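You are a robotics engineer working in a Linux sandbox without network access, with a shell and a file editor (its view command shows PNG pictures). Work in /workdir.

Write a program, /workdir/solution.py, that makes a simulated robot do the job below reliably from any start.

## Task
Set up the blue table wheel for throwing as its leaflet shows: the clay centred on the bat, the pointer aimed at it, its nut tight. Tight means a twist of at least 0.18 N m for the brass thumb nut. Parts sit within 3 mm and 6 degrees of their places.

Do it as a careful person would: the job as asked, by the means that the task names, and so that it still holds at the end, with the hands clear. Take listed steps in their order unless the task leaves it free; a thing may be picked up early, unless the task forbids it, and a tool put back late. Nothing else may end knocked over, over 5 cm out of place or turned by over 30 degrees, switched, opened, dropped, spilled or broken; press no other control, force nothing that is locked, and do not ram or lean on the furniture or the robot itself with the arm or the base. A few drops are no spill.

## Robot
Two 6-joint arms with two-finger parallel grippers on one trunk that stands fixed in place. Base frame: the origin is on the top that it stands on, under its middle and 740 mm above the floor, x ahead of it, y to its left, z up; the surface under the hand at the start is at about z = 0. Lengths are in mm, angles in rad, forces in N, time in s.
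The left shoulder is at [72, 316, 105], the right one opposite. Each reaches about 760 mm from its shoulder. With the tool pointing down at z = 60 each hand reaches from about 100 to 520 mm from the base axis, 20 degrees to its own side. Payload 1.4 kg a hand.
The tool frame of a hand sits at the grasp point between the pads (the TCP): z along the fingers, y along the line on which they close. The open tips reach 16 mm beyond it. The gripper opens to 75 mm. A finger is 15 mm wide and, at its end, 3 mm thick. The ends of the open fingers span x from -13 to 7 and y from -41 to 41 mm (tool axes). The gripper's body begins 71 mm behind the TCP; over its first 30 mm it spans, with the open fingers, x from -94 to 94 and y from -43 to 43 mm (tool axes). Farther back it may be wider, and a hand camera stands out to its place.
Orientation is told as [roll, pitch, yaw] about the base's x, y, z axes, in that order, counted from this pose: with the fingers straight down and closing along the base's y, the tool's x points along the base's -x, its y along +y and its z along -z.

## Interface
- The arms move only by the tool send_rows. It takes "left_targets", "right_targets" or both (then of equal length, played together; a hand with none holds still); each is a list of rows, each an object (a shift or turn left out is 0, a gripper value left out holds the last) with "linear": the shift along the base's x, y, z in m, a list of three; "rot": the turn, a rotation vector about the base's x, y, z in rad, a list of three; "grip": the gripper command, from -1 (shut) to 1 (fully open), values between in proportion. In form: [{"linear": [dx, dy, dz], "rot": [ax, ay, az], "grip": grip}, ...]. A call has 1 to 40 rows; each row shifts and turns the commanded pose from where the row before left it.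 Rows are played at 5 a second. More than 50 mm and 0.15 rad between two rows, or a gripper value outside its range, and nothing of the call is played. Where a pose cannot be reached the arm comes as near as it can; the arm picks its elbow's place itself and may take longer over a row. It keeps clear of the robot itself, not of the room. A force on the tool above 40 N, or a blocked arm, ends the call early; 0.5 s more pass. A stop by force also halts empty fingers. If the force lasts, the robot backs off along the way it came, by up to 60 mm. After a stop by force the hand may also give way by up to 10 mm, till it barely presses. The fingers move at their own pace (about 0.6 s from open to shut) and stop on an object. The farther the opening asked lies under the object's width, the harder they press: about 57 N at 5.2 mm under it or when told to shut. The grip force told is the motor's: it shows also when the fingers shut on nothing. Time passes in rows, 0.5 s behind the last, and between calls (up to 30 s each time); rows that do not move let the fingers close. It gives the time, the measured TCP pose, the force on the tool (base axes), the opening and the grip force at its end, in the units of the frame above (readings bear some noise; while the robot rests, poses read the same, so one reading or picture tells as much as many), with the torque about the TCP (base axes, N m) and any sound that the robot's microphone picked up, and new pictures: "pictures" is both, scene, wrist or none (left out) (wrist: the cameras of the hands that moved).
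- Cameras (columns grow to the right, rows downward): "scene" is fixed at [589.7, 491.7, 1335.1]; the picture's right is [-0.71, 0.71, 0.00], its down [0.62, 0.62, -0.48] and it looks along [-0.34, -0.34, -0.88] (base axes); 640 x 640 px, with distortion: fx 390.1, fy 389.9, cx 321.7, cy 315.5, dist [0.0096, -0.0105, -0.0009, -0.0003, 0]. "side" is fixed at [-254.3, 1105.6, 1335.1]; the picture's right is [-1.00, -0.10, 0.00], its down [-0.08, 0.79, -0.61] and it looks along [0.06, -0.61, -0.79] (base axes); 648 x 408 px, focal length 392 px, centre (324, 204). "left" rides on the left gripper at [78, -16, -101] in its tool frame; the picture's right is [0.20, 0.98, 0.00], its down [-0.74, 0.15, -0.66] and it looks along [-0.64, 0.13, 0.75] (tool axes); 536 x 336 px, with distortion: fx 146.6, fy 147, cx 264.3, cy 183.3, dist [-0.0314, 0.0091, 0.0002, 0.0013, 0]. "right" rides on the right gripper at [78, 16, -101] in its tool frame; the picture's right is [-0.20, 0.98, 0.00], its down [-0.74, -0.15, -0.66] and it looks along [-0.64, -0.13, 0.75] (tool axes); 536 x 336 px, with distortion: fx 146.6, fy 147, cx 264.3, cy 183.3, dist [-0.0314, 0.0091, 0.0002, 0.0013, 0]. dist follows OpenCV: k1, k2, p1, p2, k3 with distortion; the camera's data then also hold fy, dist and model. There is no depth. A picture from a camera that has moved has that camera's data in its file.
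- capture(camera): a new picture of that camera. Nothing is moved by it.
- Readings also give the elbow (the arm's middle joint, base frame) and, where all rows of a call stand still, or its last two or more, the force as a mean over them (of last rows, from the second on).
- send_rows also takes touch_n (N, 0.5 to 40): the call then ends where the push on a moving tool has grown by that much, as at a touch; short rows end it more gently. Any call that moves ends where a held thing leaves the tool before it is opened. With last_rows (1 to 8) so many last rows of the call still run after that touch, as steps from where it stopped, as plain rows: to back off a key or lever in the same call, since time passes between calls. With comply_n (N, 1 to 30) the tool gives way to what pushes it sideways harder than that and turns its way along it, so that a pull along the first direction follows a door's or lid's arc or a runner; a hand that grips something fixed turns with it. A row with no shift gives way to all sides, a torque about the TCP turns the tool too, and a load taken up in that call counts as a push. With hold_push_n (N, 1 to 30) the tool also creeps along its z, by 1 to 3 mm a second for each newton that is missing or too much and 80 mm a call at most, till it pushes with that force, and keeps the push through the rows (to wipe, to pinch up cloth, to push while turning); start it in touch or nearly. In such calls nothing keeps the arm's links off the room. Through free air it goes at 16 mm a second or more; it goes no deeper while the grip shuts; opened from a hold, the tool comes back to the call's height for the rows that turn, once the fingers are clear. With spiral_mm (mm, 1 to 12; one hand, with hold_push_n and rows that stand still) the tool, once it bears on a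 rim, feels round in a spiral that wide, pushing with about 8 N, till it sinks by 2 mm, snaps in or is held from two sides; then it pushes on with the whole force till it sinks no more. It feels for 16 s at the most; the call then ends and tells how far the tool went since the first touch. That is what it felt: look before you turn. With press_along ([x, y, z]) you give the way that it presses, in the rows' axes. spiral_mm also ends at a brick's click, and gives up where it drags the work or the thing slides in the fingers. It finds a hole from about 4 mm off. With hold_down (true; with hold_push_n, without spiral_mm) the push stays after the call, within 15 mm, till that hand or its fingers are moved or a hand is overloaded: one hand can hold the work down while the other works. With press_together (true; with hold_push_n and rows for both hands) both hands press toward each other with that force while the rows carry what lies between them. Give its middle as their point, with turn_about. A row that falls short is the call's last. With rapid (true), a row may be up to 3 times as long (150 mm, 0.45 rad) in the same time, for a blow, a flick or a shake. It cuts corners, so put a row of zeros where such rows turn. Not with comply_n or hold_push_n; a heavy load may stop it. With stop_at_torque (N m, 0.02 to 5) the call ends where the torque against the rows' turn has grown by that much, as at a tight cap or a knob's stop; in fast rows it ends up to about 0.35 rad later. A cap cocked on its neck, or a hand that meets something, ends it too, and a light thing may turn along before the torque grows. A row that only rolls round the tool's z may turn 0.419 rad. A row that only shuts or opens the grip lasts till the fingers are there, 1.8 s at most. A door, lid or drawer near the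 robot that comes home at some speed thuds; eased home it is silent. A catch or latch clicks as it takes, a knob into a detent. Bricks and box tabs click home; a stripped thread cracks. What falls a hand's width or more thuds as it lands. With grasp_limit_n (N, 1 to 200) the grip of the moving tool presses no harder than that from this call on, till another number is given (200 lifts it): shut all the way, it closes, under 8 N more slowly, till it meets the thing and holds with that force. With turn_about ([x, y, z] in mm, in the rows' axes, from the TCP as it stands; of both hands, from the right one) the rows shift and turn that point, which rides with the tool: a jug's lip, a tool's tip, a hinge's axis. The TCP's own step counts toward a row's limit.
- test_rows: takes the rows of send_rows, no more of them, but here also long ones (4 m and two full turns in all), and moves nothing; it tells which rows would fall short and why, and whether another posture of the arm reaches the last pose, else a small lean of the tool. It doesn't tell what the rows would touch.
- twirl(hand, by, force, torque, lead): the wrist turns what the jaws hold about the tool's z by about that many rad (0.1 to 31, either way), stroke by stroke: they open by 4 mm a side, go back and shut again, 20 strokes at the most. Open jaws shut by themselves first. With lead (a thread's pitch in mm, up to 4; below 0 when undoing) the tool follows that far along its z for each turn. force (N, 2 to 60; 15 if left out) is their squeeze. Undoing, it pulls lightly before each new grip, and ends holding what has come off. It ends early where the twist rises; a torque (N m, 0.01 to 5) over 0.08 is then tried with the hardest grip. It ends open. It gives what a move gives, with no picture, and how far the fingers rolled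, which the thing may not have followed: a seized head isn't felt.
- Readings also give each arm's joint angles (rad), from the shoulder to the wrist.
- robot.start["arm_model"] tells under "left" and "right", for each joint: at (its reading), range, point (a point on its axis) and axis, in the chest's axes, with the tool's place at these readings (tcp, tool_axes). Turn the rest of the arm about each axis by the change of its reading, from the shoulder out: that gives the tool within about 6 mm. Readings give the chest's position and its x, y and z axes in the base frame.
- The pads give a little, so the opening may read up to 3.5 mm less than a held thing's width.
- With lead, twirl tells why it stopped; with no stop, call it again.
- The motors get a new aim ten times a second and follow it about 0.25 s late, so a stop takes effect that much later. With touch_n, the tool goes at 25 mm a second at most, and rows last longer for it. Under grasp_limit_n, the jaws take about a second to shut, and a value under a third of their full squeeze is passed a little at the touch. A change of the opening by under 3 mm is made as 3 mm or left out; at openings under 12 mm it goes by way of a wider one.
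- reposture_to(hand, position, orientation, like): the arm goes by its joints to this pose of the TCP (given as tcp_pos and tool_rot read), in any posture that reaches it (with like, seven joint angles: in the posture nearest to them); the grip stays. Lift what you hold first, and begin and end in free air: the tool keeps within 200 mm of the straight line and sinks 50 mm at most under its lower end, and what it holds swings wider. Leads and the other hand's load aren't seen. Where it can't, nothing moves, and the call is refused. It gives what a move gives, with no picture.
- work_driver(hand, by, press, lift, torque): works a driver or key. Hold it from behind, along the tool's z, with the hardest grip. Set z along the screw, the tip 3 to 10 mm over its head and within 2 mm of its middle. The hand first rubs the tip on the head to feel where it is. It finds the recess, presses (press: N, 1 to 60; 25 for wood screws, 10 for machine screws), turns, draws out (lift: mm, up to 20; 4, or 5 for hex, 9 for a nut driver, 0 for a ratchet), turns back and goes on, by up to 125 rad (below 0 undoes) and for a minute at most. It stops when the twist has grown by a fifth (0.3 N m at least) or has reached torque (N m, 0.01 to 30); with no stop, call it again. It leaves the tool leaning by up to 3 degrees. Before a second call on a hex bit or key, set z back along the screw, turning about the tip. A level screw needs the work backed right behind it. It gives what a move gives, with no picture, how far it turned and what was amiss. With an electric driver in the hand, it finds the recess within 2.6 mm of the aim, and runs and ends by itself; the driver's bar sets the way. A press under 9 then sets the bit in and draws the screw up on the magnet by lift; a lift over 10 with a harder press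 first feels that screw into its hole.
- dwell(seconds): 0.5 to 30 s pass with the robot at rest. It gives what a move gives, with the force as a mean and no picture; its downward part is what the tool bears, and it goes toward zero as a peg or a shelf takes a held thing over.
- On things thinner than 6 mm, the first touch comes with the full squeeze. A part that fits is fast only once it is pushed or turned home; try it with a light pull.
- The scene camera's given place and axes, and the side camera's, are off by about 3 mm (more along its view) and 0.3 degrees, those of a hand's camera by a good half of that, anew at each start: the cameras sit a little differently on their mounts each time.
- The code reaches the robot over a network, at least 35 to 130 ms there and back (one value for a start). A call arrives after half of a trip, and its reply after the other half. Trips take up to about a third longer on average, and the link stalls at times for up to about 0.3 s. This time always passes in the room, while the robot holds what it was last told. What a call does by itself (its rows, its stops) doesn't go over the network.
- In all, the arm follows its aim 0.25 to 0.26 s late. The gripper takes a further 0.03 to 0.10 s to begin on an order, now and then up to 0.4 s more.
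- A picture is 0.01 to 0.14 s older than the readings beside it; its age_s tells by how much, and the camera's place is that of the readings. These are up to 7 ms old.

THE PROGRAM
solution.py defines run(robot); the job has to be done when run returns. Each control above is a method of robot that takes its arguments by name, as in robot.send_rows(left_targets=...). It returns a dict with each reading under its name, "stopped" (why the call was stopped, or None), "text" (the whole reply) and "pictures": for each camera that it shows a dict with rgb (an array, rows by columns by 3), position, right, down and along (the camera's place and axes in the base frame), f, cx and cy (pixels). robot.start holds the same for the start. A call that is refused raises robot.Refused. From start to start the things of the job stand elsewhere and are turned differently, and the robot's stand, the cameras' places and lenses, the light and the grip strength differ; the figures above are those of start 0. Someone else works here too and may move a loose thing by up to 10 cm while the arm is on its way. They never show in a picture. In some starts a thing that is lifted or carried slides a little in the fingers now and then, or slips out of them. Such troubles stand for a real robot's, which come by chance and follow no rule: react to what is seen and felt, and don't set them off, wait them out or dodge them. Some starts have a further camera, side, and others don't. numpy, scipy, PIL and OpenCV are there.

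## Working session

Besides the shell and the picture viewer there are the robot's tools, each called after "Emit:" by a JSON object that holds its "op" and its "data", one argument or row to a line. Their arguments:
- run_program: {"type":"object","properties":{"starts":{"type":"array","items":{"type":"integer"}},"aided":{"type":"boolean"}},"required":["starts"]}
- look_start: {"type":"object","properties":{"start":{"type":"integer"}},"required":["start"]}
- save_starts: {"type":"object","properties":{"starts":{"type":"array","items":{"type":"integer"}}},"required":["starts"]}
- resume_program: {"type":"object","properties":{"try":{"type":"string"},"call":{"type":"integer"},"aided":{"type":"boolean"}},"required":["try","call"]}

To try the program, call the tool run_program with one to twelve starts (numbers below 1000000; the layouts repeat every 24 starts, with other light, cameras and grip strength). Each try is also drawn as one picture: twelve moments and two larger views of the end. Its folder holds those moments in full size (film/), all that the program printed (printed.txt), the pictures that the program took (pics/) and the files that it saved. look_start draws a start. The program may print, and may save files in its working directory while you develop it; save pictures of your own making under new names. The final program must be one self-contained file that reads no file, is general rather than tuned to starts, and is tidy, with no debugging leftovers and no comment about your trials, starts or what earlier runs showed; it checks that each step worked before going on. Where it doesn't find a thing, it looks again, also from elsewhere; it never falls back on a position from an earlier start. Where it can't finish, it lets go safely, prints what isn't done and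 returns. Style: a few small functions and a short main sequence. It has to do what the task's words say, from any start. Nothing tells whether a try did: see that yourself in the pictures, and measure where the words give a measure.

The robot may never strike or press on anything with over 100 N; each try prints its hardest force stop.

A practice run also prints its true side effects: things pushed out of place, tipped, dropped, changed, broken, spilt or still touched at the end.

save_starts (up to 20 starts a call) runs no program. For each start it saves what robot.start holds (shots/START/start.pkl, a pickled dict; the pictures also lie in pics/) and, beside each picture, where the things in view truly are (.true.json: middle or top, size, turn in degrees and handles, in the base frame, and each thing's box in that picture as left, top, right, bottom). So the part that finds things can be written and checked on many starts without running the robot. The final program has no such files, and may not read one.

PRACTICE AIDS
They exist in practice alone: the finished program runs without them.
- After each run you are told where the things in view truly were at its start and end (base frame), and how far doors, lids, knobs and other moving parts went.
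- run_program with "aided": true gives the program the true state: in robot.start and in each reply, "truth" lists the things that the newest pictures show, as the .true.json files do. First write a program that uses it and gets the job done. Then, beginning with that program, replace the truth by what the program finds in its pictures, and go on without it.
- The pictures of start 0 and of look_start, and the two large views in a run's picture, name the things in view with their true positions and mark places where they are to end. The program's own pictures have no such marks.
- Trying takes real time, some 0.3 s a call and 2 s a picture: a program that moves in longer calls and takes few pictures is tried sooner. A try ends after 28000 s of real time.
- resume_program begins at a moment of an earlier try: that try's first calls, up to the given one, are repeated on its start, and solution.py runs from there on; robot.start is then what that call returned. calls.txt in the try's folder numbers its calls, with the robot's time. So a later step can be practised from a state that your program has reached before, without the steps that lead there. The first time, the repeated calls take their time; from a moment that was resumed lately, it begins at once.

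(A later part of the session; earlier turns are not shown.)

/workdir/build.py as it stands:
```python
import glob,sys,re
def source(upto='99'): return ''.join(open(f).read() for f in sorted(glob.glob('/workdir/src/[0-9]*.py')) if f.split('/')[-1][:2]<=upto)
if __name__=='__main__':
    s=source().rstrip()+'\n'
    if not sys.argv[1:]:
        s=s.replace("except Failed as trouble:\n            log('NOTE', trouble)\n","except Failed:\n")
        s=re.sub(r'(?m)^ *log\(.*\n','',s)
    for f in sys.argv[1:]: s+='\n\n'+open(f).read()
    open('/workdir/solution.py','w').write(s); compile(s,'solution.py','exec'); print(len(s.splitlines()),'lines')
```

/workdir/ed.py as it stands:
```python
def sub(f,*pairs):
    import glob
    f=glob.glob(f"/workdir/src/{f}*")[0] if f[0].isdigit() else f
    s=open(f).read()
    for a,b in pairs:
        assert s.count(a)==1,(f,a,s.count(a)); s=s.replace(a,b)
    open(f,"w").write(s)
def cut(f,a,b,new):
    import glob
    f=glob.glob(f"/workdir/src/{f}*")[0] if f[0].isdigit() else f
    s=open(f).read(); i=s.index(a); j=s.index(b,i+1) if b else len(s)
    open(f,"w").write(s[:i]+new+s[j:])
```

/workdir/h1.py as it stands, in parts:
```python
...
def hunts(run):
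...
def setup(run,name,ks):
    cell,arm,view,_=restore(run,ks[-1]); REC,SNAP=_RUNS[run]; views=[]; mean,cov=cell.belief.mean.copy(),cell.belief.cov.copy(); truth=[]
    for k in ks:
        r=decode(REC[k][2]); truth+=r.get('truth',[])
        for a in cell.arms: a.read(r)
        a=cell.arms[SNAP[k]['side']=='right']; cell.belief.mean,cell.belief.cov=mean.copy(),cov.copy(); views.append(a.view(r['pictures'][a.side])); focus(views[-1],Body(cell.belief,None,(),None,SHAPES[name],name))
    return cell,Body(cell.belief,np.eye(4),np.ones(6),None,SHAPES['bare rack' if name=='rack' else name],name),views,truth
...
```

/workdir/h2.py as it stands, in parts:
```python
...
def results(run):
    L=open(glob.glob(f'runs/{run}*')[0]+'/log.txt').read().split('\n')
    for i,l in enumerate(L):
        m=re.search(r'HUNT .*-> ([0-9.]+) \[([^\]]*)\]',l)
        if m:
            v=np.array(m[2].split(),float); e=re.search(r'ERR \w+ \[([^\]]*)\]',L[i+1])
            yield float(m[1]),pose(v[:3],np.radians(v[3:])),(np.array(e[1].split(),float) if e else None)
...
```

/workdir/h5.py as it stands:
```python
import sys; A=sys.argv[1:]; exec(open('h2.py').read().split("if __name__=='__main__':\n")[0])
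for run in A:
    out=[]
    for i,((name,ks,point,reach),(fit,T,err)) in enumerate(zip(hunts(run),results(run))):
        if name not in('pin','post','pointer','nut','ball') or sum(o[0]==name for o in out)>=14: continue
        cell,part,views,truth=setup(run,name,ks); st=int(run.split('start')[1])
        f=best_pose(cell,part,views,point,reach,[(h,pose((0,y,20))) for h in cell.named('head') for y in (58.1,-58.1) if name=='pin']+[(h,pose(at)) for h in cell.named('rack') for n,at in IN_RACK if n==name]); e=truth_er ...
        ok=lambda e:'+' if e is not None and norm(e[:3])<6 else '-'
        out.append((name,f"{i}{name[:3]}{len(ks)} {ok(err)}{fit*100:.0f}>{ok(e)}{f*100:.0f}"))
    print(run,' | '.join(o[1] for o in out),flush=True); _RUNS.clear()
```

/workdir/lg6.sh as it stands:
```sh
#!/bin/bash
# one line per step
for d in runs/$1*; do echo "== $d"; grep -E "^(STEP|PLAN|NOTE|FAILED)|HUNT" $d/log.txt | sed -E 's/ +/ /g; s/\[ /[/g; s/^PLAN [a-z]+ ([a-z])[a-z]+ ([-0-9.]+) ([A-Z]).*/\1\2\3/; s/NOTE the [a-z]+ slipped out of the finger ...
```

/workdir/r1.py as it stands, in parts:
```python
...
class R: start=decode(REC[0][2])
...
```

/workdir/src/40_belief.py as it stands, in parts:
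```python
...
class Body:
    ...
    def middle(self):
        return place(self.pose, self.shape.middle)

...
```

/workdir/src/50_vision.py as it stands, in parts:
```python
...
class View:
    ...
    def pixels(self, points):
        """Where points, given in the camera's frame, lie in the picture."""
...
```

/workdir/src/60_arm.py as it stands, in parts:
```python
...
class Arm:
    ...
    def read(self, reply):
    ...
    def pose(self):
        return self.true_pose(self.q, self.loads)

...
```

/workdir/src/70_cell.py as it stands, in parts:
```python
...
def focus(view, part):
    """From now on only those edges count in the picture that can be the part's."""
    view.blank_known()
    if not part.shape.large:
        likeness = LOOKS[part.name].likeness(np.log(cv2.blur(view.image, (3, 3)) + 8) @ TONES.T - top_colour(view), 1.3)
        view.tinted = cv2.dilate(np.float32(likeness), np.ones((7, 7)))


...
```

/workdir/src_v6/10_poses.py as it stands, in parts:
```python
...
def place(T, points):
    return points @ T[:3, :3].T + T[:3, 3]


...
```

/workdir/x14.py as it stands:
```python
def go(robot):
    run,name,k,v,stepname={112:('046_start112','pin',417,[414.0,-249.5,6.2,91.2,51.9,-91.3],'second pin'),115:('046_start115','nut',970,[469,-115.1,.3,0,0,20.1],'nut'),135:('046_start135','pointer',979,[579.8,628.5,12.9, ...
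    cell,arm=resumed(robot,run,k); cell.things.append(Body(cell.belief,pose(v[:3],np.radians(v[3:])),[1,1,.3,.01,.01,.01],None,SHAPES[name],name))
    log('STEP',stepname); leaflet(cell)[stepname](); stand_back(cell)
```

```bash
cd /workdir && pkill -f h5.py; cat h2.py | head -40; cat > h6.py <<'E'
import sys; exec(open('h2.py').read().split("if __name__=='__main__':\n")[0])
rows=[]
for run,idx in (('046_start112',(7,54,58,60)),('046_start109',(7,23))):
    H=list(hunts(run)); R=list(results(run))
    for i in idx:
        name,ks,point,reach=H[i]; fit,T,err=R[i]
        cell,part,views,truth=setup(run,name,ks); row=[]
        T=T if np.shape(T)==(4,4) else pose(T[:3],np.radians(T[3:]))
        for v in views[-3:]:
            uv=v.pixels(place(inv(v.camera.pose)@T,part.shape.middle[None]))[0]; r=40
            crop=lambda im:cv2.resize(cv2.getRectSubPix(im,(2*r,2*r),tuple(map(float,uv))),(160,160),interpolation=cv2.INTER_NEAREST)
            row+=[crop(np.uint8(v.image[:,:,::-1])),crop(np.uint8(255*np.dstack([v.tinted]*3)))]
        rows.append(np.hstack(row))
    _RUNS.clear()
cv2.imwrite('v/tint.png',np.vstack(rows))
E
python h6.py
```

```text
import sys,glob; args=sys.argv[1:]; sys.argv=sys.argv[:1]
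exec(open('h1.py').read().split("if __name__")[0])
def results(run):
    L=open(glob.glob(f'runs/{run}*')[0]+'/log.txt').read().split('\n')
    for i,l in enumerate(L):
        m=re.search(r'HUNT .*-> ([0-9.]+) \[([^\]]*)\]',l)
        if m:
            v=np.array(m[2].split(),float); e=re.search(r'ERR \w+ \[([^\]]*)\]',L[i+1])
            yield float(m[1]),pose(v[:3],np.radians(v[3:])),(np.array(e[1].split(),float) if e else None)
if __name__=='__main__':
  D=[]
  for run in args:
    for i,((name,ks,point,reach),(fit,T,err)) in enumerate(zip(hunts(run),results(run))):
        if name not in('pin','post','pointer','nut','ball'): continue
        cell,part,views,truth=setup(run,name,ks); part.put(T,np.ones(6)); st=int(run.split('start')[1])
        D.append(dict(run=run,i=i,name=name,n=len(ks),fit=fit,T=T,point=point,reach=reach,err=truth_error(part,cell.named('wheel')[0],truth,st),crops=[],tones=[]))
        if not fit: continue
        weigh(part,views,T,[1.5,1.5,1,.01,.01,.03],None)
        for v in views:
            uv=v.pixels(place(inv(v.camera.pose),part.middle)); d=norm(part.middle-v.camera.pose[:3,3]); h=int(max(14,1.3*part.shape.radius*147/d))
            D[-1]['crops'].append(cv2.resize(cv2.getRectSubPix(np.uint8(255*(v.image[:,:,::-1]/255)**.7),(2*h,2*h),tuple(map(float,uv))),(72,72),interpolation=cv2.INTER_CUBIC))
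            P=place(part.pose,np.vstack([s.middle+0.5*(s.edges[::3,:3]-s.middle) for s in part.shape.solids])); P=P[v.in_sight(part,P)]
            D[-1]['tones'].append((np.median(tones(v,P[None])[0],0),top_colour(v)) if len(P) else None)
    _RUNS.clear()
  pickle.dump(D,open(f'hd_{args[0]}.pkl','wb'))
```

View /workdir/v/tint.png

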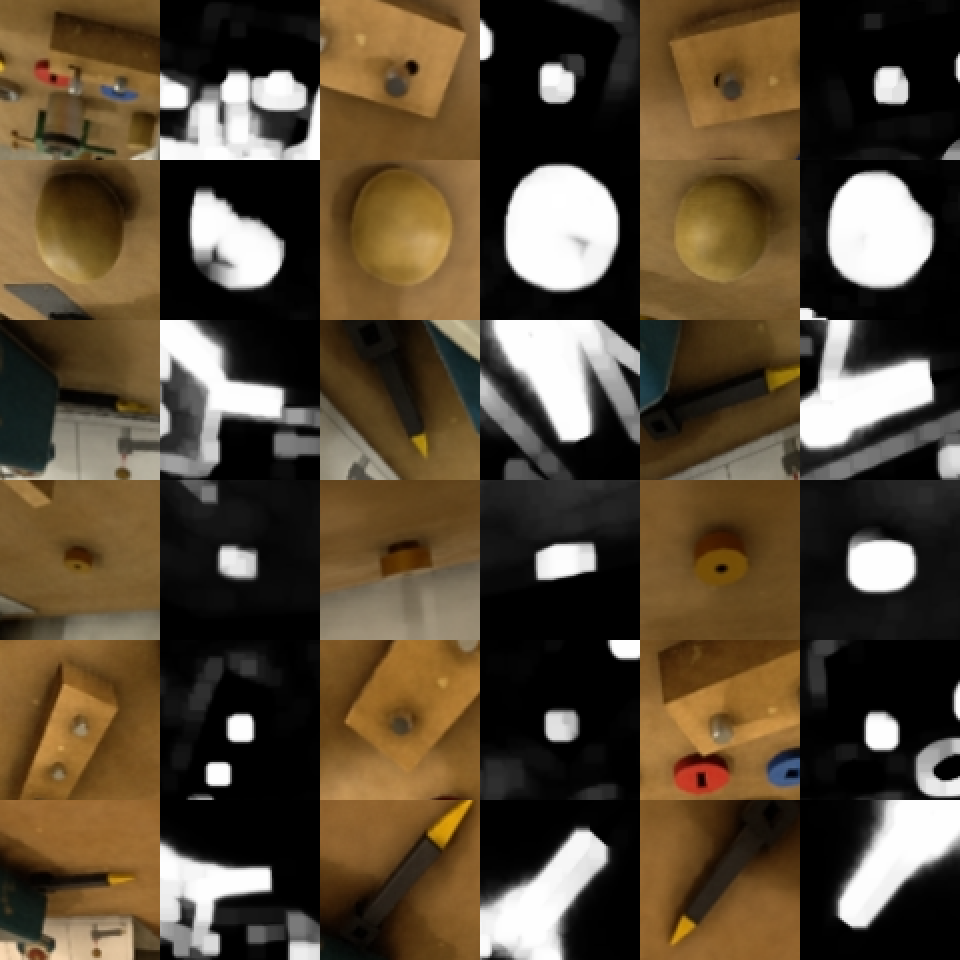

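```bash
cd /workdir && python - <<'E'
from ed import *
sub('70',("view.tinted = cv2.dilate(np.float32(likeness), np.ones((7, 7)))","view.tinted = cv2.dilate(np.float32(2 * likeness).clip(0.35, 1), np.ones((9, 9)))"),
 ('"""From now on only those edges count in the picture that can be the part\'s."""','"""From now on only those edges count fully in the picture that can be the part\'s."""'))
E
cp o1.out o1_old.out; cp o2.out o2_old.out
(nohup python h5.py 046_start120 045_start107 045_start109 > o1.out 2>&1 &) ; (nohup python h5.py 046_start112 046_start109 > o2.out 2>&1 &); sleep 570; cat o1.out o2.out
```

```text
046_start120 8pin3 -55>+62 | 9pin5 -50>-0 | 10pin3 -62>+65 | 11pin5 -46>-31 | 12pin3 -53>-65 | 13pin5 -63>-0 | 14pin3 -65>-45 | 15pin5 -50>-41 | 16pin3 -75>+74 | 17pin5 -70>-0 | 20pin3 +79>+80 | 21pin5 +78>+76
045_start107 8pin3 +64>+68 | 9pin5 +61>+64 | 10pin3 +52>-48 | 11pin5 +61>+62 | 12pin3 -66>+74 | 13pin5 -43>-29 | 14pin3 +66>+70 | 15pin5 +65>-58 | 18bal3 +71>+66 | 19bal5 +68>+65 | 20pos3 +89>+88 | 21pos5 +86>+86 | 22poi3 +84>+80 | 23poi5 +84>+79 | 24nut3 +79>+79 | 25nut5 +75>+74
046_start112 6pin3 +74>-60 | 7pin5 +71>+63 | 8pin3 -50>+51 | 9pin5 -41>-37 | 10pin3 -54>+52 | 11pin5 -59>-0 | 12pin3 -53>+63 | 13pin5 -48>-0 | 14pin3 -46>+62 | 15pin5 -67>-0 | 16pin3 -45>+67 | 17pin5 -46>-30 | 18pin3 +65>+66 | 19pin5 +64>+63 | 51bal3 +78>+78 | 52bal5 -66>+59 | 53bal3 +77>+70 | 54bal5 +76>+71 | 55pos3 +81>+81 | 56pos5 +72>+72 | 57poi3 +74>+67 | 58poi5 +68>+61 | 59nut3 +79>+75 | 60nut5 +74>+65
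```

```bash
cd /workdir && sleep 575; cat o1.out o2.out; pgrep -f h5.py
```

```text
046_start120 8pin3 -55>+62 | 9pin5 -50>-0 | 10pin3 -62>+65 | 11pin5 -46>-31 | 12pin3 -53>-65 | 13pin5 -63>-0 | 14pin3 -65>-45 | 15pin5 -50>-41 | 16pin3 -75>+74 | 17pin5 -70>-0 | 20pin3 +79>+80 | 21pin5 +78>+76
045_start107 8pin3 +64>+68 | 9pin5 +61>+64 | 10pin3 +52>-48 | 11pin5 +61>+62 | 12pin3 -66>+74 | 13pin5 -43>-29 | 14pin3 +66>+70 | 15pin5 +65>-58 | 18bal3 +71>+66 | 19bal5 +68>+65 | 20pos3 +89>+88 | 21pos5 +86>+86 | 22poi3 +84>+80 | 23poi5 +84>+79 | 24nut3 +79>+79 | 25nut5 +75>+74
045_start109 9pin3 +63>+70 | 10pin5 +73>+75 | 11pin3 +69>+70 | 12pin5 +66>+67 | 15bal3 +73>+71 | 16bal5 +76>+69 | 17pos3 -74>+91 | 18pos5 -72>-36 | 19pos3 -0>-71 | 20pos3 -74>-58 | 21pos5 -0>-57 | 22pos3 -29>-0 | 23pos3 -59>-0 | 24pos5 -66>-57 | 25pos3 -72>-57 | 26pos5 -78>-48 | 27pos3 -75>-61 | 28pos5 -71>-54 | 29pos3 -65>-67 | 30pos5 -32>-84
046_start112 6pin3 +74>-60 | 7pin5 +71>+63 | 8pin3 -50>+51 | 9pin5 -41>-37 | 10pin3 -54>+52 | 11pin5 -59>-0 | 12pin3 -53>+63 | 13pin5 -48>-0 | 14pin3 -46>+62 | 15pin5 -67>-0 | 16pin3 -45>+67 | 17pin5 -46>-30 | 18pin3 +65>+66 | 19pin5 +64>+63 | 51bal3 +78>+78 | 52bal5 -66>+59 | 53bal3 +77>+70 | 54bal5 +76>+71 | 55pos3 +81>+81 | 56pos5 +72>+72 | 57poi3 +74>+67 | 58poi5 +68>+61 | 59nut3 +79>+75 | 60nut5 +74>+65
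046_start109 6pin3 +79>+70 | 7pin5 +72>+68 | 8pin3 +71>+67 | 9pin5 +66>+67 | 10pin3 +77>+64 | 11pin5 +81>+64 | 16bal3 +72>+71 | 17bal5 +76>+71 | 18pos3 -66>+92 | 19pos5 -62>-0 | 20pos3 +87>+86 | 21pos5 +83>+82 | 22poi3 +72>+66 | 23poi5 +65>+60 | 24poi3 +87>+81 | 25poi5 +85>+76 | 26nut3 +82>+82 | 27nut5 +77>+77
```

```bash
cd /workdir && cp -r src src_v7 && python build.py devhook.py x14.py && (nohup python t7.py > t7.out 2>&1 &)
```

```text
2052 lines
```

Emit:
{"op": "resume_program", "data": {
  "try": "046_start115",
  "call": 970,
  "aided": true
}}

```text
start 115: the program ran to its end; ended at 4150 s after 291 calls; force stops 0; side effects: pk stock was pushed out of place; picture: runs/048_start115/film.png
truly, at the start (base frame, mm): splash pan half middle [390.0, 349.0, 20.0], turned 1.0 degrees; splash pan half middle [385.0, 495.0, 20.0], turned 0.0 degrees; aluminium head middle [303.0, -110.0, 10.0], turned -80.0 degrees; small red bat middle [498.0, -102.0, 33.0], turned -90.0 degrees; stiff clay ball middle [174.0, -243.0, 22.0], turned -99.0 degrees; bat pin middle [368.0, -266.0, 29.0], turned -107.0 degrees; bat pin middle [411.0, -279.0, 29.0], turned -107.0 degrees; gauge post middle [459.0, -293.0, 72.0], turned -107.0 degrees; gauge pointer middle [546.0, 410.0, 8.0], turned -86.0 degrees; brass thumb nut middle [635.0, -146.0, 7.0], turned -80.0 degrees; pin rack middle [416.0, -280.0, 15.0], turned -107.0 degrees; blue bar die middle [416.0, -370.0, 5.0], turned -90.0 degrees; red strap die middle [338.0, -370.0, 5.0], turned -90.0 degrees; white piston middle [495.0, -370.0, 19.0], turned -90.0 degrees; table wheel middle [380.0, 130.0, 56.0], turned -90.0 degrees; banded barrel middle [360.0, -460.0, 37.0], turned -90.0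 degrees
truly, at the end (base frame, mm): splash pan half middle [318.0, 129.0, 86.0], turned 90.0 degrees; splash pan half middle [441.0, 129.0, 86.0], turned -90.0 degrees; aluminium head middle [380.0, 130.0, 104.0], turned -90.0 degrees; small red bat middle [379.0, 130.0, 119.0], turned -90.0 degrees; stiff clay ball middle [379.0, 130.0, 145.0], turned -4.0 degrees; bat pin middle [379.0, 73.0, 113.0], turned -77.0 degrees; gauge post middle [481.0, 30.0, 134.0], turned -45.0 degrees; gauge pointer middle [448.0, 62.0, 179.0], turned -45.0 degrees; brass thumb nut middle [462.0, -109.0, 11.0], turned -110.0 degrees; bat rest middle [476.0, -126.0, 14.0], turned -95.0 degrees; pin rack middle [416.0, -283.0, 15.0], turned -106.0 degrees; white piston middle [495.0, -370.0, 19.0], turned -90.0 degrees; blue bar die middle [416.0, -370.0, 5.0], turned -90.0 degrees; red strap die middle [338.0, -370.0, 5.0], turned -90.0 degrees; clay slug middle [475.0, -455.0, 24.0], turned -90.0 degrees; banded barrel middle [360.0, -460.0, 37.0], turned -90.0 degrees
FAILED the nut is lost
```

Emit:
{"op": "resume_program", "data": {
  "try": "046_start135",
  "call": 979,
  "aided": true
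}}

```text
start 135: the program ran to its end; ended at 3001 s after 183 calls; force stops 0; side effects: none; picture: runs/049_start135/film.png
truly, at the start (base frame, mm): splash pan half middle [311.0, 638.0, 20.0], turned 2.0 degrees; splash pan half middle [338.0, 794.0, 20.0], turned -3.0 degrees; aluminium head middle [298.0, 190.0, 10.0], turned -92.0 degrees; small red bat middle [482.0, 199.0, 33.0], turned -99.0 degrees; stiff clay ball middle [269.0, 36.0, 22.0], turned -124.0 degrees; bat pin middle [361.0, 66.0, 29.0], turned -95.0 degrees; bat pin middle [406.0, 62.0, 29.0], turned -95.0 degrees; gauge post middle [456.0, 58.0, 72.0], turned -95.0 degrees; gauge pointer middle [546.0, 676.0, 8.0], turned -94.0 degrees; brass thumb nut middle [425.0, -6.0, 7.0], turned -86.0 degrees; table wheel middle [380.0, 430.0, 56.0], turned -90.0 degrees; banded barrel middle [360.0, -160.0, 37.0], turned -90.0 degrees; bat rest middle [482.0, 199.0, 14.0], turned -99.0 degrees; clay slug middle [475.0, -155.0, 24.0], turned -90.0 degrees; green yoke middle [430.0, -475.0, 6.0], turned 0.0 degrees; die ring middle [265.0, -160.0, 7.0], turned -90.0 degrees
truly, at the end (base frame, mm): splash pan half middle [318.0, 430.0, 86.0], turned 90.0 degrees; splash pan half middle [441.0, 430.0, 86.0], turned -91.0 degrees; aluminium head middle [380.0, 430.0, 104.0], turned 90.0 degrees; small red bat middle [381.0, 429.0, 119.0], turned -90.0 degrees; stiff clay ball middle [380.0, 429.0, 145.0], turned 22.0 degrees; gauge post middle [482.0, 328.0, 134.0], turned -47.0 degrees; gauge pointer middle [564.0, 671.0, 8.0], turned -84.0 degrees; table wheel middle [380.0, 430.0, 56.0], turned -90.0 degrees; green yoke middle [430.0, -475.0, 6.0], turned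 0.0 degrees; screw block middle [430.0, -555.0, 18.0], turned -90.0 degrees; catch board middle [300.0, -585.0, 15.0], turned -90.0 degrees; leaflet middle [687.0, 430.0, 133.0], turned -90.0 degrees; banded barrel middle [360.0, -160.0, 37.0], turned -90.0 degrees; die ring middle [265.0, -160.0, 7.0], turned -90.0 degrees; leaflet middle [659.0, -320.0, 133.0], turned -90.0 degrees; clay slug middle [475.0, -155.0, 24.0], turned -90.0 degrees
FAILED the pointer does not stay in its place
```

```bash
cd /workdir && ./lg6.sh 048; ./lg6.sh 049; cat t7.out
```

```text
== runs/048_start115
 nut !drag right 4.76 [-70. 0. 0.] !neither hand can take the nut to its place H3:0.79 H5:0.85 !drag right 4.6 [-70. 0. 0.] !neither hand can take the nut to its place H3:0.7 H5:0.59 r0.53T !nut is not where it was H3:0.52 H5:0.46 H3:0.7 H5:0.54 r0.53T !nut was missed by the fingers H3:0.75 H5:0.71 !drag right 3.09 [-49.5 49.5 0. ] !neither hand can take the nut to its place H3:0.78 H5:0.83 !drag right 4.96 [-64.67 -26.79 0. ] !neither hand can take the nut to its place H3:0.55 H5:0.53 !drag right 5.0 [-64.67 -26.79 0. ] !neither hand can take the nut to its place H3:0.51 H5:0.51 H3:0.62 H5:0.48 H3:0.69 H5:0.52 H3:0.58 H5:0.5 H3:0.38 H5:0 H3:0 H3:0.3 H3:0 FAILED the nut is lost 
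== runs/049_start135
 pointer !drag left 1.13 [-64.67 -26.79 0. ] !neither hand can take the pointer to its place H3:0.42 H5:0.65 !drag left 0.97 [-64.67 -26.79 0. ] !neither hand can take the pointer to its place H3:0.61 H5:0.63 !drag left 0.97 [-64.67 -26.79 0. ] !neither hand can take the pointer to its place H3:0.62 H5:0.71 !drag left 0.97 [-64.67 -26.79 0. ] !neither hand can take the pointer to its place H3:0.61 H5:0.64 !drag left 1.13 [-64.67 -26.79 0. ] !neither hand can take the pointer to its place H3:0.6 H5:0.62 !drag left 0.97 [-64.67 -26.79 0. ] !neither hand can take the pointer to its place H3:0.61 H5:0.71 !drag left 0.97 [-70. 0. 0.] !neither hand can take the pointer to its place H3:0.64 H5:0.7 !drag left 0.97 [-70. 0. 0.] !neither hand can take the pointer to its place H3:0.64 H5:0.63 FAILED the pointer does not stay in its place 
0 wy230 |pan l0.90 |pan l0.64 |head l0.68 |pin l0.83 |pin l0.75 |bat l0.50 |ball l0.96 |post r0.80 |poin l0.53 via[358,489] l0.88 |nut l0.88 |l t40 95 |aim l0.52
1 no truth for ['rack']
2 wy130 |pan l0.84 |pan l0.70 |head l1.00 |pin r0.67 |pin r0.83 |bat r0.83 |ball r0.78 |post r0.84 |poin l0.58 |nut r0.79 |l t50 95 |aim l0.52
3 wy130 |pan l0.84 |pan l0.70 |head l1.00 |pin r0.67 |pin r0.83 |bat r0.83 |ball r0.33 |post r0.84 |poin l0.58 |nut r0.79 |l t50 95 |aim l0.52
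4 no truth for ['rack']
5 wy130 |pan l0.84 |pan l0.70 |head l0.89 |pin l0.75 |pin r0.83 |bat r0.61 via[ 280,-105] l1.00 |ball r0.78 |post r0.84 |poin l0.29 via[419,328] l0.83 |nut r0.79 |l t50 95 |aim l0.52
6 wy130 |pan l0.84 |pan l0.70 |head l1.00 |pin r0.67 |pin r0.83 |bat r0.83 |ball r0.78 |post r0.84 |poin l0.48 via[362,377] l0.83 |nut r0.79 |l t50 95 |aim l0.52
7 wy130 |pan l0.84 |pan l0.70 |head l1.00 |pin r0.67 |pin r0.83 |bat r0.83 |ball r0.78 |post r0.84 |poin l0.48 via[352,471] l0.83 |nut r0.79 |l t50 95 |aim l0.52
8 wy130 |pan l0.84 |pan l0.70 |head l1.00 |pin r0.67 |pin r0.83 |bat r0.83 |ball r0.78 |post r0.84 |poin l0.40 via[328,459] l0.83 |nut r0.79 |l t50 95 |aim l0.52
9 wy230 |pan l0.90 |pan l0.64 |head l0.68 |pin l0.83 |pin l0.75 |bat l0.50 |ball l0.88 |post r0.80 |poin l0.45 via[358,489] l0.88 |nut r0.53 via[280, -5] l0.92 |l t40 95 |aim l0.52
10 wy230 |pan l0.90 |pan l0.64 |head l0.68 |pin l0.83 |pin l0.75 |bat l0.50 |ball l0.96 |post r0.80 |poin l0.88 |nut l0.51 |l t40 95 |aim l0.52
11 wy230 |pan l0.90 |pan l0.64 |head l0.68 |pin l0.83 |pin l0.75 |bat l0.50 |ball l0.96 |post r0.80 |poin l0.37 via[392,407] l0.88 |nut r0.57 via[280, -5] l0.92 |l t40 95 |aim l0.52
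12 no truth for ['rack']
13 wy130 |pan l0.84 |pan l0.70 |head l1.00 |pin r0.67 |pin r0.83 |bat r0.65 via[ 280,-105] l1.00 |ball r0.78 |post r0.84 |poin l0.18 via[380,306] l0.69 |nut r0.79 |l t50 95 |aim l0.52
14 wy230 |pan l0.90 |pan l0.64 |head l0.68 |pin l0.83 |pin l0.75 |bat l0.50 |ball l0.96 |post r0.80 |poin l0.40 via[358,489] l0.88 |nut r0.53 via[280, -5] l0.92 |l t40 95 |aim l0.52
15 no truth for ['rack']
16 wy130 |pan l0.84 |pan l0.70 |head l0.48 |pin r0.67 |pin r0.83 |bat r0.83 |ball l0.79 |post r0.84 |poin l0.42 |nut r0.79 |l t50 95 |aim l0.52
17 wy130 |pan l0.84 |pan l0.70 |head r0.65 via[ 280,-105] l1.00 |pin r0.67 |pin r0.83 |bat r0.83 |ball r0.78 |post r0.84 |poin l0.40 via[328,459] l0.83 |nut r0.79 |l t50 95 |aim l0.52
18 wy130 |pan l0.84 |pan l0.70 |head r0.65 via[ 280,-105] l1.00 |pin r0.67 |pin r0.83 |bat r0.83 |ball r0.61 via[ 280,-105] l0.96 |post r0.84 |poin l0.13 via[362,377] l0.83 |nut r0.79 |l t50 95 |aim l0.52
19 wy130 |pan l0.84 |pan l0.70 |head l1.00 |pin r0.67 |pin r0.83 |bat r0.83 |ball r0.53 via[ 280,-105] l0.96 |post r0.84 |poin l0.44 |nut r0.79 |l t50 95 |aim l0.52
20 wy130 |pan l0.84 |pan l0.70 |head l1.00 |pin r0.67 |pin r0.83 |bat r0.83 |ball r0.78 |post r0.84 |poin l0.10 via[362,377] l0.83 |nut r0.48 via[ 280,-105] l0.83 |l t50 95 |aim l0.52
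21 wy130 |pan l0.84 |pan l0.70 |head l1.00 |pin r0.67 |pin r0.83 |bat r0.83 |ball r0.78 |post r0.84 |poin l0.83 |nut r0.79 |l t50 95 |aim l0.52
22 wy130 |pan l0.84 |pan l0.70 |head l1.00 |pin r0.67 |pin r0.83 |bat r0.83 |ball r0.78 |post r0.84 |poin l0.48 via[362,377] l0.83 |nut r0.79 |l t50 95 |aim l0.52
23 wy130 |pan l0.84 |pan l0.70 |head l0.69 |pin r0.67 |pin r0.83 |bat r0.83 |ball r0.76 |post r0.84 |poin l0.40 via[328,459] l0.83 |nut r0.79 |l t50 95 |aim l0.52
```

```bash
cd /workdir && grep -vE "^\s+(try|look|route|watch|ERR|cand)" runs/049_start135/log.txt | cut -c1-210 | head -50; grep FOUND runs/049_start135/log.txt; ls runs/049_start135/ov | head -30
```

```text
STEP pointer
NOTE drag left 1.13 [-64.67 -26.79   0.  ]
1 t2177.3 l n7  at [564.3 621.9  63.1] want [ 57.6 -48.6 -42.8] lag [-0.4 -2.1 -1.4] F [-2.  -1.5  0. ] M [0.04, -0.01, 0.01] w 0.0 43.5  
3 t2179.2 l n2 {'touch_n': 10} at [564.4 624.1  55.3] want [  0.3   1.5 -10.3] lag [-0.3  0.4  1.6] F [ 0.7 -0.4  1.8] M [-0.05, -0.02, -0.01] w 0.0 43.6  
4 t2180.0 l n1 {'touch_n': 10} at [564.7 623.4  53.8] want [ 0.3 -0.3 -1.1] lag [ 0.  -0.4 -0.4] F [0.6 1.  0.8] M [-0.01, 0.03, -0.01] w 0.0 44.1  
6 t2181.9 l n2 {'touch_n': 10} at [564.9 623.7  43.3] want [  1.   -0.9 -10.8] lag [0.1 0.1 0.7] F [-1.3 -1.5  0.4] M [-0.04, 0.03, 0.0] w 0.0 43.8  
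7 t2183.9 l n5 {'touch_n': 3} at [567.9 627.   39.4] want [-0.   0.1 -9. ] lag [3.2 3.3 4.9] F [-1.6  0.5 -0.2] M [-0.02, -0.01, 0.03] w 0.0 44.2 stopped in row 5 (left hand): the force on the tool changed by a
8 t2187.2 l n14 {'hold_push_n': 3, 'press_along': [0, 0, -1]} at [513.6 603.9  23.2] want [-64.6 -26.8  -0.8] lag [ 10.5   4.5 -16.1] F [5.3 0.4 6. ] M [-0.11, 0.95, 0.07] w 0.0 44.0  
9 t2188.2 l n2  at [503.1 598.5  39.9] want [ 0.1 -0.2 30.1] lag [-10.9  -5.6 -13. ] F [ 0.1  0.8 -1. ] M [0.0, -0.01, 0.03] w 0.0 43.8  
NOTE neither hand can take the pointer to its place
10 t2192.3 l n16  at [423.6 644.8 167.1] want [-80.   44.1 129.4] lag [-0.3 -0.  -0.6] F [1.2 1.8 1.6] M [-0.05, -0.01, -0.01] w 75.0 0.1  
12 t2199.5 l n28  at [483.7 567.  167.4] want [ 61.7 -71.7  -0.1] lag [-0.4  0.6 -0.3] F [2.8 1.  1.5] M [-0.03, 0.0, 0.0] w 75.0 0.1  
14 t2208.8 l n39  at [360.1 685.  106.8] want [-124.2  111.8  -58.7] lag [0.5 0.6 1.4] F [ 0.1 -3.2  0.1] M [-0.02, 0.05, 0.03] w 75.0 0.1  
   HUNT pointer 3 [505. 645.   0.] 50 -> 0.42 [565.6 710.6  10.7 -67.3  72.3 -72.3] 26s
16 t2247.2 l n40  at [563.9 580.2 116.2] want [205.6 -94.9   7. ] lag [-1.  -0.7 -0. ] F [2.3 0.2 0.3] M [-0.01, 0.04, 0.0] w 75.0 0.1  
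17 t2249.2 l n7  at [569.9 578.6  84.1] want [  5.   -1.8 -33.8] lag [1.2 0.4 1.9] F [-0.1  0.   0.5] M [-0.03, 0.06, -0.01] w 75.0 0.1  
19 t2256.1 l n25  at [535.4 647.3 116.2] want [-34.7  61.   30.1] lag [-1.3  0.8  0.5] F [0.3 0.2 1.4] M [-0.02, 0.01, 0.02] w 75.0 0.0  
   HUNT pointer 5 [570. 666.   0.] 14 -> 0.65 [580.4 628.8  11.7 -66.  -74.6  75. ] 22s
   FOUND pointer [580.4 628.8  11.7 -66.  -74.6  75. ]
   away [  95.3   299.48 -165.02   40.13  -82.13  -28.38] -168.9
NOTE drag left 0.97 [-64.67 -26.79   0.  ]
21 t2283.3 l n13  at [565.6 627.8  58.6] want [ 28.6 -19.4 -53.2] lag [ 0.7 -0.1 -4.3] F [2.  1.6 0.1] M [-0.02, 0.02, 0.0] w 0.0 36.4  
23 t2285.2 l n2 {'touch_n': 10} at [566.4 629.6  57.2] want [-0.4  0.8 -6.3] lag [1.2 0.4 3.8] F [-3.5 -2.8 -0.2] M [0.02, 0.02, 0.02] w 0.0 36.8  
24 t2286.0 l n1 {'touch_n': 10} at [565.  629.5  54.7] want [-0.8 -0.3 -2.6] lag [-0.6  0.2  0.2] F [0.8 0.4 1.5] M [0.0, 0.02, 0.0] w 0.0 36.6  
25 t2286.8 l n1 {'touch_n': 10} at [565.3 628.6  53.7] want [ 0.1 -0.2 -0.8] lag [ 0.1 -0.7 -0.2] F [-0.9 -0.9  0.6] M [0.0, 0.03, 0.01] w 0.0 36.3  
26 t2287.5 l n1 {'touch_n': 10} at [565.  628.   52.6] want [-0.   0.4 -0.2] lag [-0.3 -1.  -0.9] F [0.5 0.4 2.1] M [0.01, 0.04, -0.01] w 0.0 36.5  
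27 t2288.3 l n1 {'touch_n': 10} at [565.9 629.3  53.7] want [0.1 0.6 0.4] lag [0.8 0.7 0.8] F [0.2 0.9 0. ] M [-0.01, -0.01, 0.03] w 0.0 36.6  
29 t2290.2 l n2 {'touch_n': 10} at [564.  630.   42.3] want [ -0.8   0.2 -11.6] lag [-1.2  0.1 -0.1] F [-3.3 -3.  -0.1] M [0.01, -0.01, 0.02] w 0.0 36.4  
30 t2291.0 l n1 {'touch_n': 10} at [565.3 631.2  42.2] want [ 0.8 -0.   0.2] lag [ 0.5  1.3 -0.2] F [-3.1 -3.  -0.7] M [0.04, -0.03, -0.03] w 0.0 36.4  
31 t2291.7 l n1 {'touch_n': 10} at [565.5 631.1  42.7] want [-0.1 -0.8  0.2] lag [0.3 0.7 0.3] F [-0.7 -1.3  0.3] M [0.02, -0.02, 0.01] w 0.0 37.0  
32 t2292.5 l n1 {'touch_n': 10} at [565.6 629.9  42.9] want [-0.2 -0.7 -0.1] lag [ 0.3 -0.5  0.4] F [-2.1 -1.7 -0.7] M [0.02, -0.02, 0.03] w 0.0 36.7  
33 t2293.9 l n5 {'touch_n': 3} at [566.6 630.4  41.1] want [-0.   0.1 -9. ] lag [1.  0.4 7.1] F [2.2 1.3 1.2] M [-0.01, 0.02, -0.02] w 0.0 36.4 stopped in row 5 (left hand): the force on the tool changed by as 
34 t2297.3 l n14 {'hold_push_n': 3, 'press_along': [0, 0, -1]} at [510.8 607.4  19.6] want [-64.4 -27.   -0.5] lag [  9.2   4.4 -20.7] F [5.6 1.  6.5] M [-0.04, 1.04, 0.05] w 0.0 36.4  
35 t2298.3 l n2  at [501.6 601.3  37.6] want [ 0.1 -0.2 30.1] lag [ -9.4  -6.3 -11.6] F [ 2.4  1.2 -0.6] M [0.01, 0.0, -0.03] w 0.0 36.6  
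NOTE neither hand can take the pointer to its place
36 t2302.1 l n15  at [420.4 645.8 165.8] want [-79.9  42.7 131.1] lag [-1.4 -0.4 -2. ] F [1.8 1.2 0.9] M [-0.04, 0.06, -0.01] w 74.5 0.1  
38 t2309.3 l n28  at [483.5 569.6 171.1] want [ 63.2 -71.5   1.6] lag [1.  2.  3.3] F [-3.2 -1.5 -2.2] M [-0.02, 0.0, -0.05] w 74.5 0.1  
40 t2318.7 l n39  at [356.5 685.2 102.8] want [-125.3  110.1  -62.4] lag [-1.5 -0.3 -2.7] F [-0.6  0.3  0. ] M [0.01, -0.03, 0.01] w 74.5 0.0  
   HUNT pointer 3 [504. 647.   0.] 50 -> 0.61 [580.1 628.8  11.  -65.6 -74.9  75.1] 27s
42 t2356.6 l n38  at [568.8 585.2  84.5] want [211.1 -90.7 -22.3] lag [2.1 0.1 2.2] F [-0.6 -1.2  0.9] M [-0.01, 0.01, -0.01] w 74.5 0.1  
44 t2363.5 l n25  at [531.2 652.2 115.8] want [-36.7  60.6  29.9] lag [-2.6 -0.6  0.1] F [-1.4 -0.2  0.2] M [0.01, 0.04, 0.02] w 74.5 0.0  
   HUNT pointer 5 [567. 672.   0.] 14 -> 0.63 [579.8 628.8  11.4 -66.2 -74.4  74.9] 24s
   FOUND pointer [579.8 628.8  11.4 -66.2 -74.4  74.9]
   away [  94.76  299.76 -165.33   39.73  -82.16  -28.49] -169.1
NOTE drag left 0.97 [-64.67 -26.79   0.  ]
46 t2392.3 l n13  at [564.8 628.3  61. ] want [ 32.4 -24.4 -53.2] lag [ 0.4  0.3 -1.7] F [ 1.7  1.1 -0.7] M [0.0, 0.04, -0.02] w 0.0 42.2  
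48 t2394.2 l n2 {'touch_n': 10} at [565.5 629.   56.5] want [ 0.4 -0.3 -8.2] lag [0.6 0.1 3.3] F [0.1 0.1 1.2] M [0.0, 0.0, -0.01] w 0.0 41.9  
49 t2394.9 l n1 {'touch_n': 10} at [564.6 628.7  54.4] want [-0.5 -0.  -2.3] lag [-0.4 -0.3  0.2] F [-0.3 -0.4  0.2] M [0.0, 0.05, 0.03] w 0.0 42.3  
50 t2395.7 l n1 {'touch_n': 10} at [564.7 628.5  52.3] want [ 0.1  0.2 -0.7] lag [-0.  -0.4 -1.4] F [-2.9 -1.5 -0.6] M [0.0, -0.02, 0.01] w 0.0 41.9  
51 t2396.4 l n1 {'touch_n': 10} at [564.8 628.4  52.4] want [0.1 0.3 0.6] lag [ 0.  -0.4 -0.5] F [-2.8 -1.8 -0.4] M [-0.02, 0.02, 0.04] w 0.0 42.4  
   FOUND pointer [580.4 628.8  11.7 -66.  -74.6  75. ]
   FOUND pointer [579.8 628.8  11.4 -66.2 -74.4  74.9]
   FOUND pointer [565.5 626.8  13.5  67.2  72.7  65.3]
   FOUND pointer [580.3 628.5  11.6 -66.2 -74.4  75.1]
   FOUND pointer [581.1 628.5  11.2 -65.8 -74.8  75.2]
   FOUND pointer [580.4 626.7  13.4 -71.6 -71.   75.4]
   FOUND pointer [580.8 627.3  12.8 -70.9 -71.   75.7]
   FOUND pointer [581.6 629.1  11.7 -65.8 -74.8  75.6]
002.jpg
005.jpg
011.jpg
013.jpg
015.jpg
018.jpg
020.jpg
022.jpg
028.jpg
037.jpg
039.jpg
041.jpg
043.jpg
045.jpg
047.jpg
053.jpg
061.jpg
063.jpg
065.jpg
067.jpg
069.jpg
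071.jpg
077.jpg
086.jpg
088.jpg
090.jpg
092.jpg
094.jpg
096.jpg
099.jpg
```

```bash
cd /workdir && grep -E "FOUND|NOTE|hold_push" runs/048_start115/log.txt | cut -c1-230; cat ovm.py
```

```text
NOTE drag right 4.76 [-70.   0.   0.]
7 t2869.3 r n15 {'hold_push_n': 3, 'press_along': [0, 0, -1]} at [ 399.6 -115.6   17.5] want [-70.7   1.2  -0.5] lag [  0.9  -1.2 -13.4] F [2.1 0.4 2.1] M [-0.01, 0.06, 0.02] w 0.0 36.2  ['hardest press of base, trunk or arm so fa
NOTE neither hand can take the nut to its place
   FOUND nut [ 470.7 -113.     0.3    0.     0.1  177.8]
NOTE drag right 4.6 [-70.   0.   0.]
36 t2978.0 r n15 {'hold_push_n': 3, 'press_along': [0, 0, -1]} at [ 401.6 -111.8   17.6] want [-70.8   1.1  -0.4] lag [  1.6  -0.4 -13.5] F [2.5 1.1 0.5] M [0.01, 0.0, 0.03] w 0.0 40.9  ['hardest press of base, trunk or arm so far
NOTE neither hand can take the nut to its place
   FOUND nut [ 460.3 -114.6    3.5    5.2    3.3   21.4]
NOTE the nut is not where it was
   FOUND nut [ 462.  -114.7    0.8    0.     0.    17.1]
NOTE the nut was missed by the fingers
   FOUND nut [ 468.9 -113.1   13.1  125.5    3.9 -125.4]
NOTE drag right 3.09 [-49.5  49.5   0. ]
119 t3359.4 r n15 {'hold_push_n': 3, 'press_along': [0, 0, -1]} at [409.8 -64.1  29.1] want [-50.9  51.9   1. ] lag [ -0.3   0.7 -12.7] F [ 1.2  0.5 -0.1] M [0.02, 0.04, 0.0] w 0.0 37.6  ['hardest press of base, trunk or arm so fa
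NOTE neither hand can take the nut to its place
   FOUND nut [474.2 -98.6   0.1  -0.   -0.  121.8]
NOTE drag right 4.96 [-64.67 -26.79   0.  ]
144 t3453.0 r n15 {'hold_push_n': 3, 'press_along': [0, 0, -1]} at [ 417.1 -122.4   25.6] want [-64.4 -27.7  -0.5] lag [ 7.   4.3 -5.3] F [3.3 2.1 3.8] M [-0.06, 0.05, 0.04] w 0.0 40.9  ['hardest press of base, trunk or arm so far
NOTE neither hand can take the nut to its place
   FOUND nut [ 460.5 -104.3    0.3    0.    -0.   100.8]
NOTE drag right 5.0 [-64.67 -26.79   0.  ]
172 t3561.0 r n15 {'hold_push_n': 3, 'press_along': [0, 0, -1]} at [ 405.2 -126.8   21.4] want [-64.4 -27.5  -0.5] lag [  6.5   4.8 -11.8] F [2.2 1.7 2.4] M [-0.06, -0.04, 0.0] w 0.0 41.1  ['hardest press of base, trunk or arm so 
NOTE neither hand can take the nut to its place
import sys; from mont import *
r=glob.glob(f'runs/{sys.argv[1]}*')[0] if '/' not in sys.argv[1] else sys.argv[1]
ks=sys.argv[2:]; mont([f'{r}/ov/{int(k):03d}.jpg' for k in ks],2 if len(ks)>1 else 1,scale=.92 if len(ks)>1 else 1.6)
```

```bash
cd /workdir && cat p3.py; cat ed.py; grep -n "def hand_balls" -A22 src/30_kinematics.py
```

```text
exec(open('p1.py').read().split("if __name__=='__main__':\n  ims")[0])
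for run,i in zip(A[::2],A[1::2]):
    cell,part,views=case(run,int(i)); P=Planner(cell,part); t=time.time(); W=sorted(P.drags(),key=lambda w:-w[0]); print(part.name,len(W),f'{time.time()-t:.0f}s')
    for m,a,tips,sh in W[:1]: print('  ',round(m,2),a.side,desc(part.pose@tips),sh,P.plan(pose(sh)@part.pose,seat_of(cell,part.name))[0])
def sub(f,*pairs):
    import glob
    f=glob.glob(f"/workdir/src/{f}*")[0] if f[0].isdigit() else f
    s=open(f).read()
    for a,b in pairs:
        assert s.count(a)==1,(f,a,s.count(a)); s=s.replace(a,b)
    open(f,"w").write(s)
def cut(f,a,b,new):
    import glob
    f=glob.glob(f"/workdir/src/{f}*")[0] if f[0].isdigit() else f
    s=open(f).read(); i=s.index(a); j=s.index(b,i+1) if b else len(s)
    open(f,"w").write(s[:i]+new+s[j:])
62:def hand_balls(opening, sign):
63-    """Balls (x, y, z, r) in the tool frame that fill the fingers, the palm and the camera."""
64-    balls = []
65-    for side in (1, -1):
66-        for z, x0, x1, thick in ((14.5, -2, 5.5, 3), (8, -9, 5, 4), (0, -16, 4.5, 5.3), (-12, -25, 3.5, 7.4),
67-                                 (-25, -34, 1, 13), (-38, -44, -2, 18), (-52, -68, -7, 28)):
68-            count = 2 + int((x1 - x0) / max(thick, 6))
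69-            balls += [(x, side * (opening + thick) / 2, z, thick / 2) for x in np.linspace(x0, x1, count)]
70-        balls += [(x, side * y, -74, 15) for x in (-10, -44, -78) for y in (12, max(36, opening / 2 + 14))]
71-    balls += [(x, sign * x / 5, -109, 6) for x in (0, 20, 40, 60)] + [(85.5, sign * 17.6, -109, 16)]
72-    return np.array(balls + [(-44, 0, -105, 33), (-44, 0, -140, 33), (-44, 0, -175, 36)])
73-
74-
75-ARM_BALLS = {2: np.array([(x, 0, 60, 36) for x in range(0, 250, 50)]),
76-             3: np.array([(0, 0, 0, 42), (37, 0, 40, 38), (74, 0, 55, 40)])}
77-
78-
79-def place_balls(T, balls):
80-    return np.c_[place(T, balls[:, :3]), balls[:, 3]]
81-
82-
```

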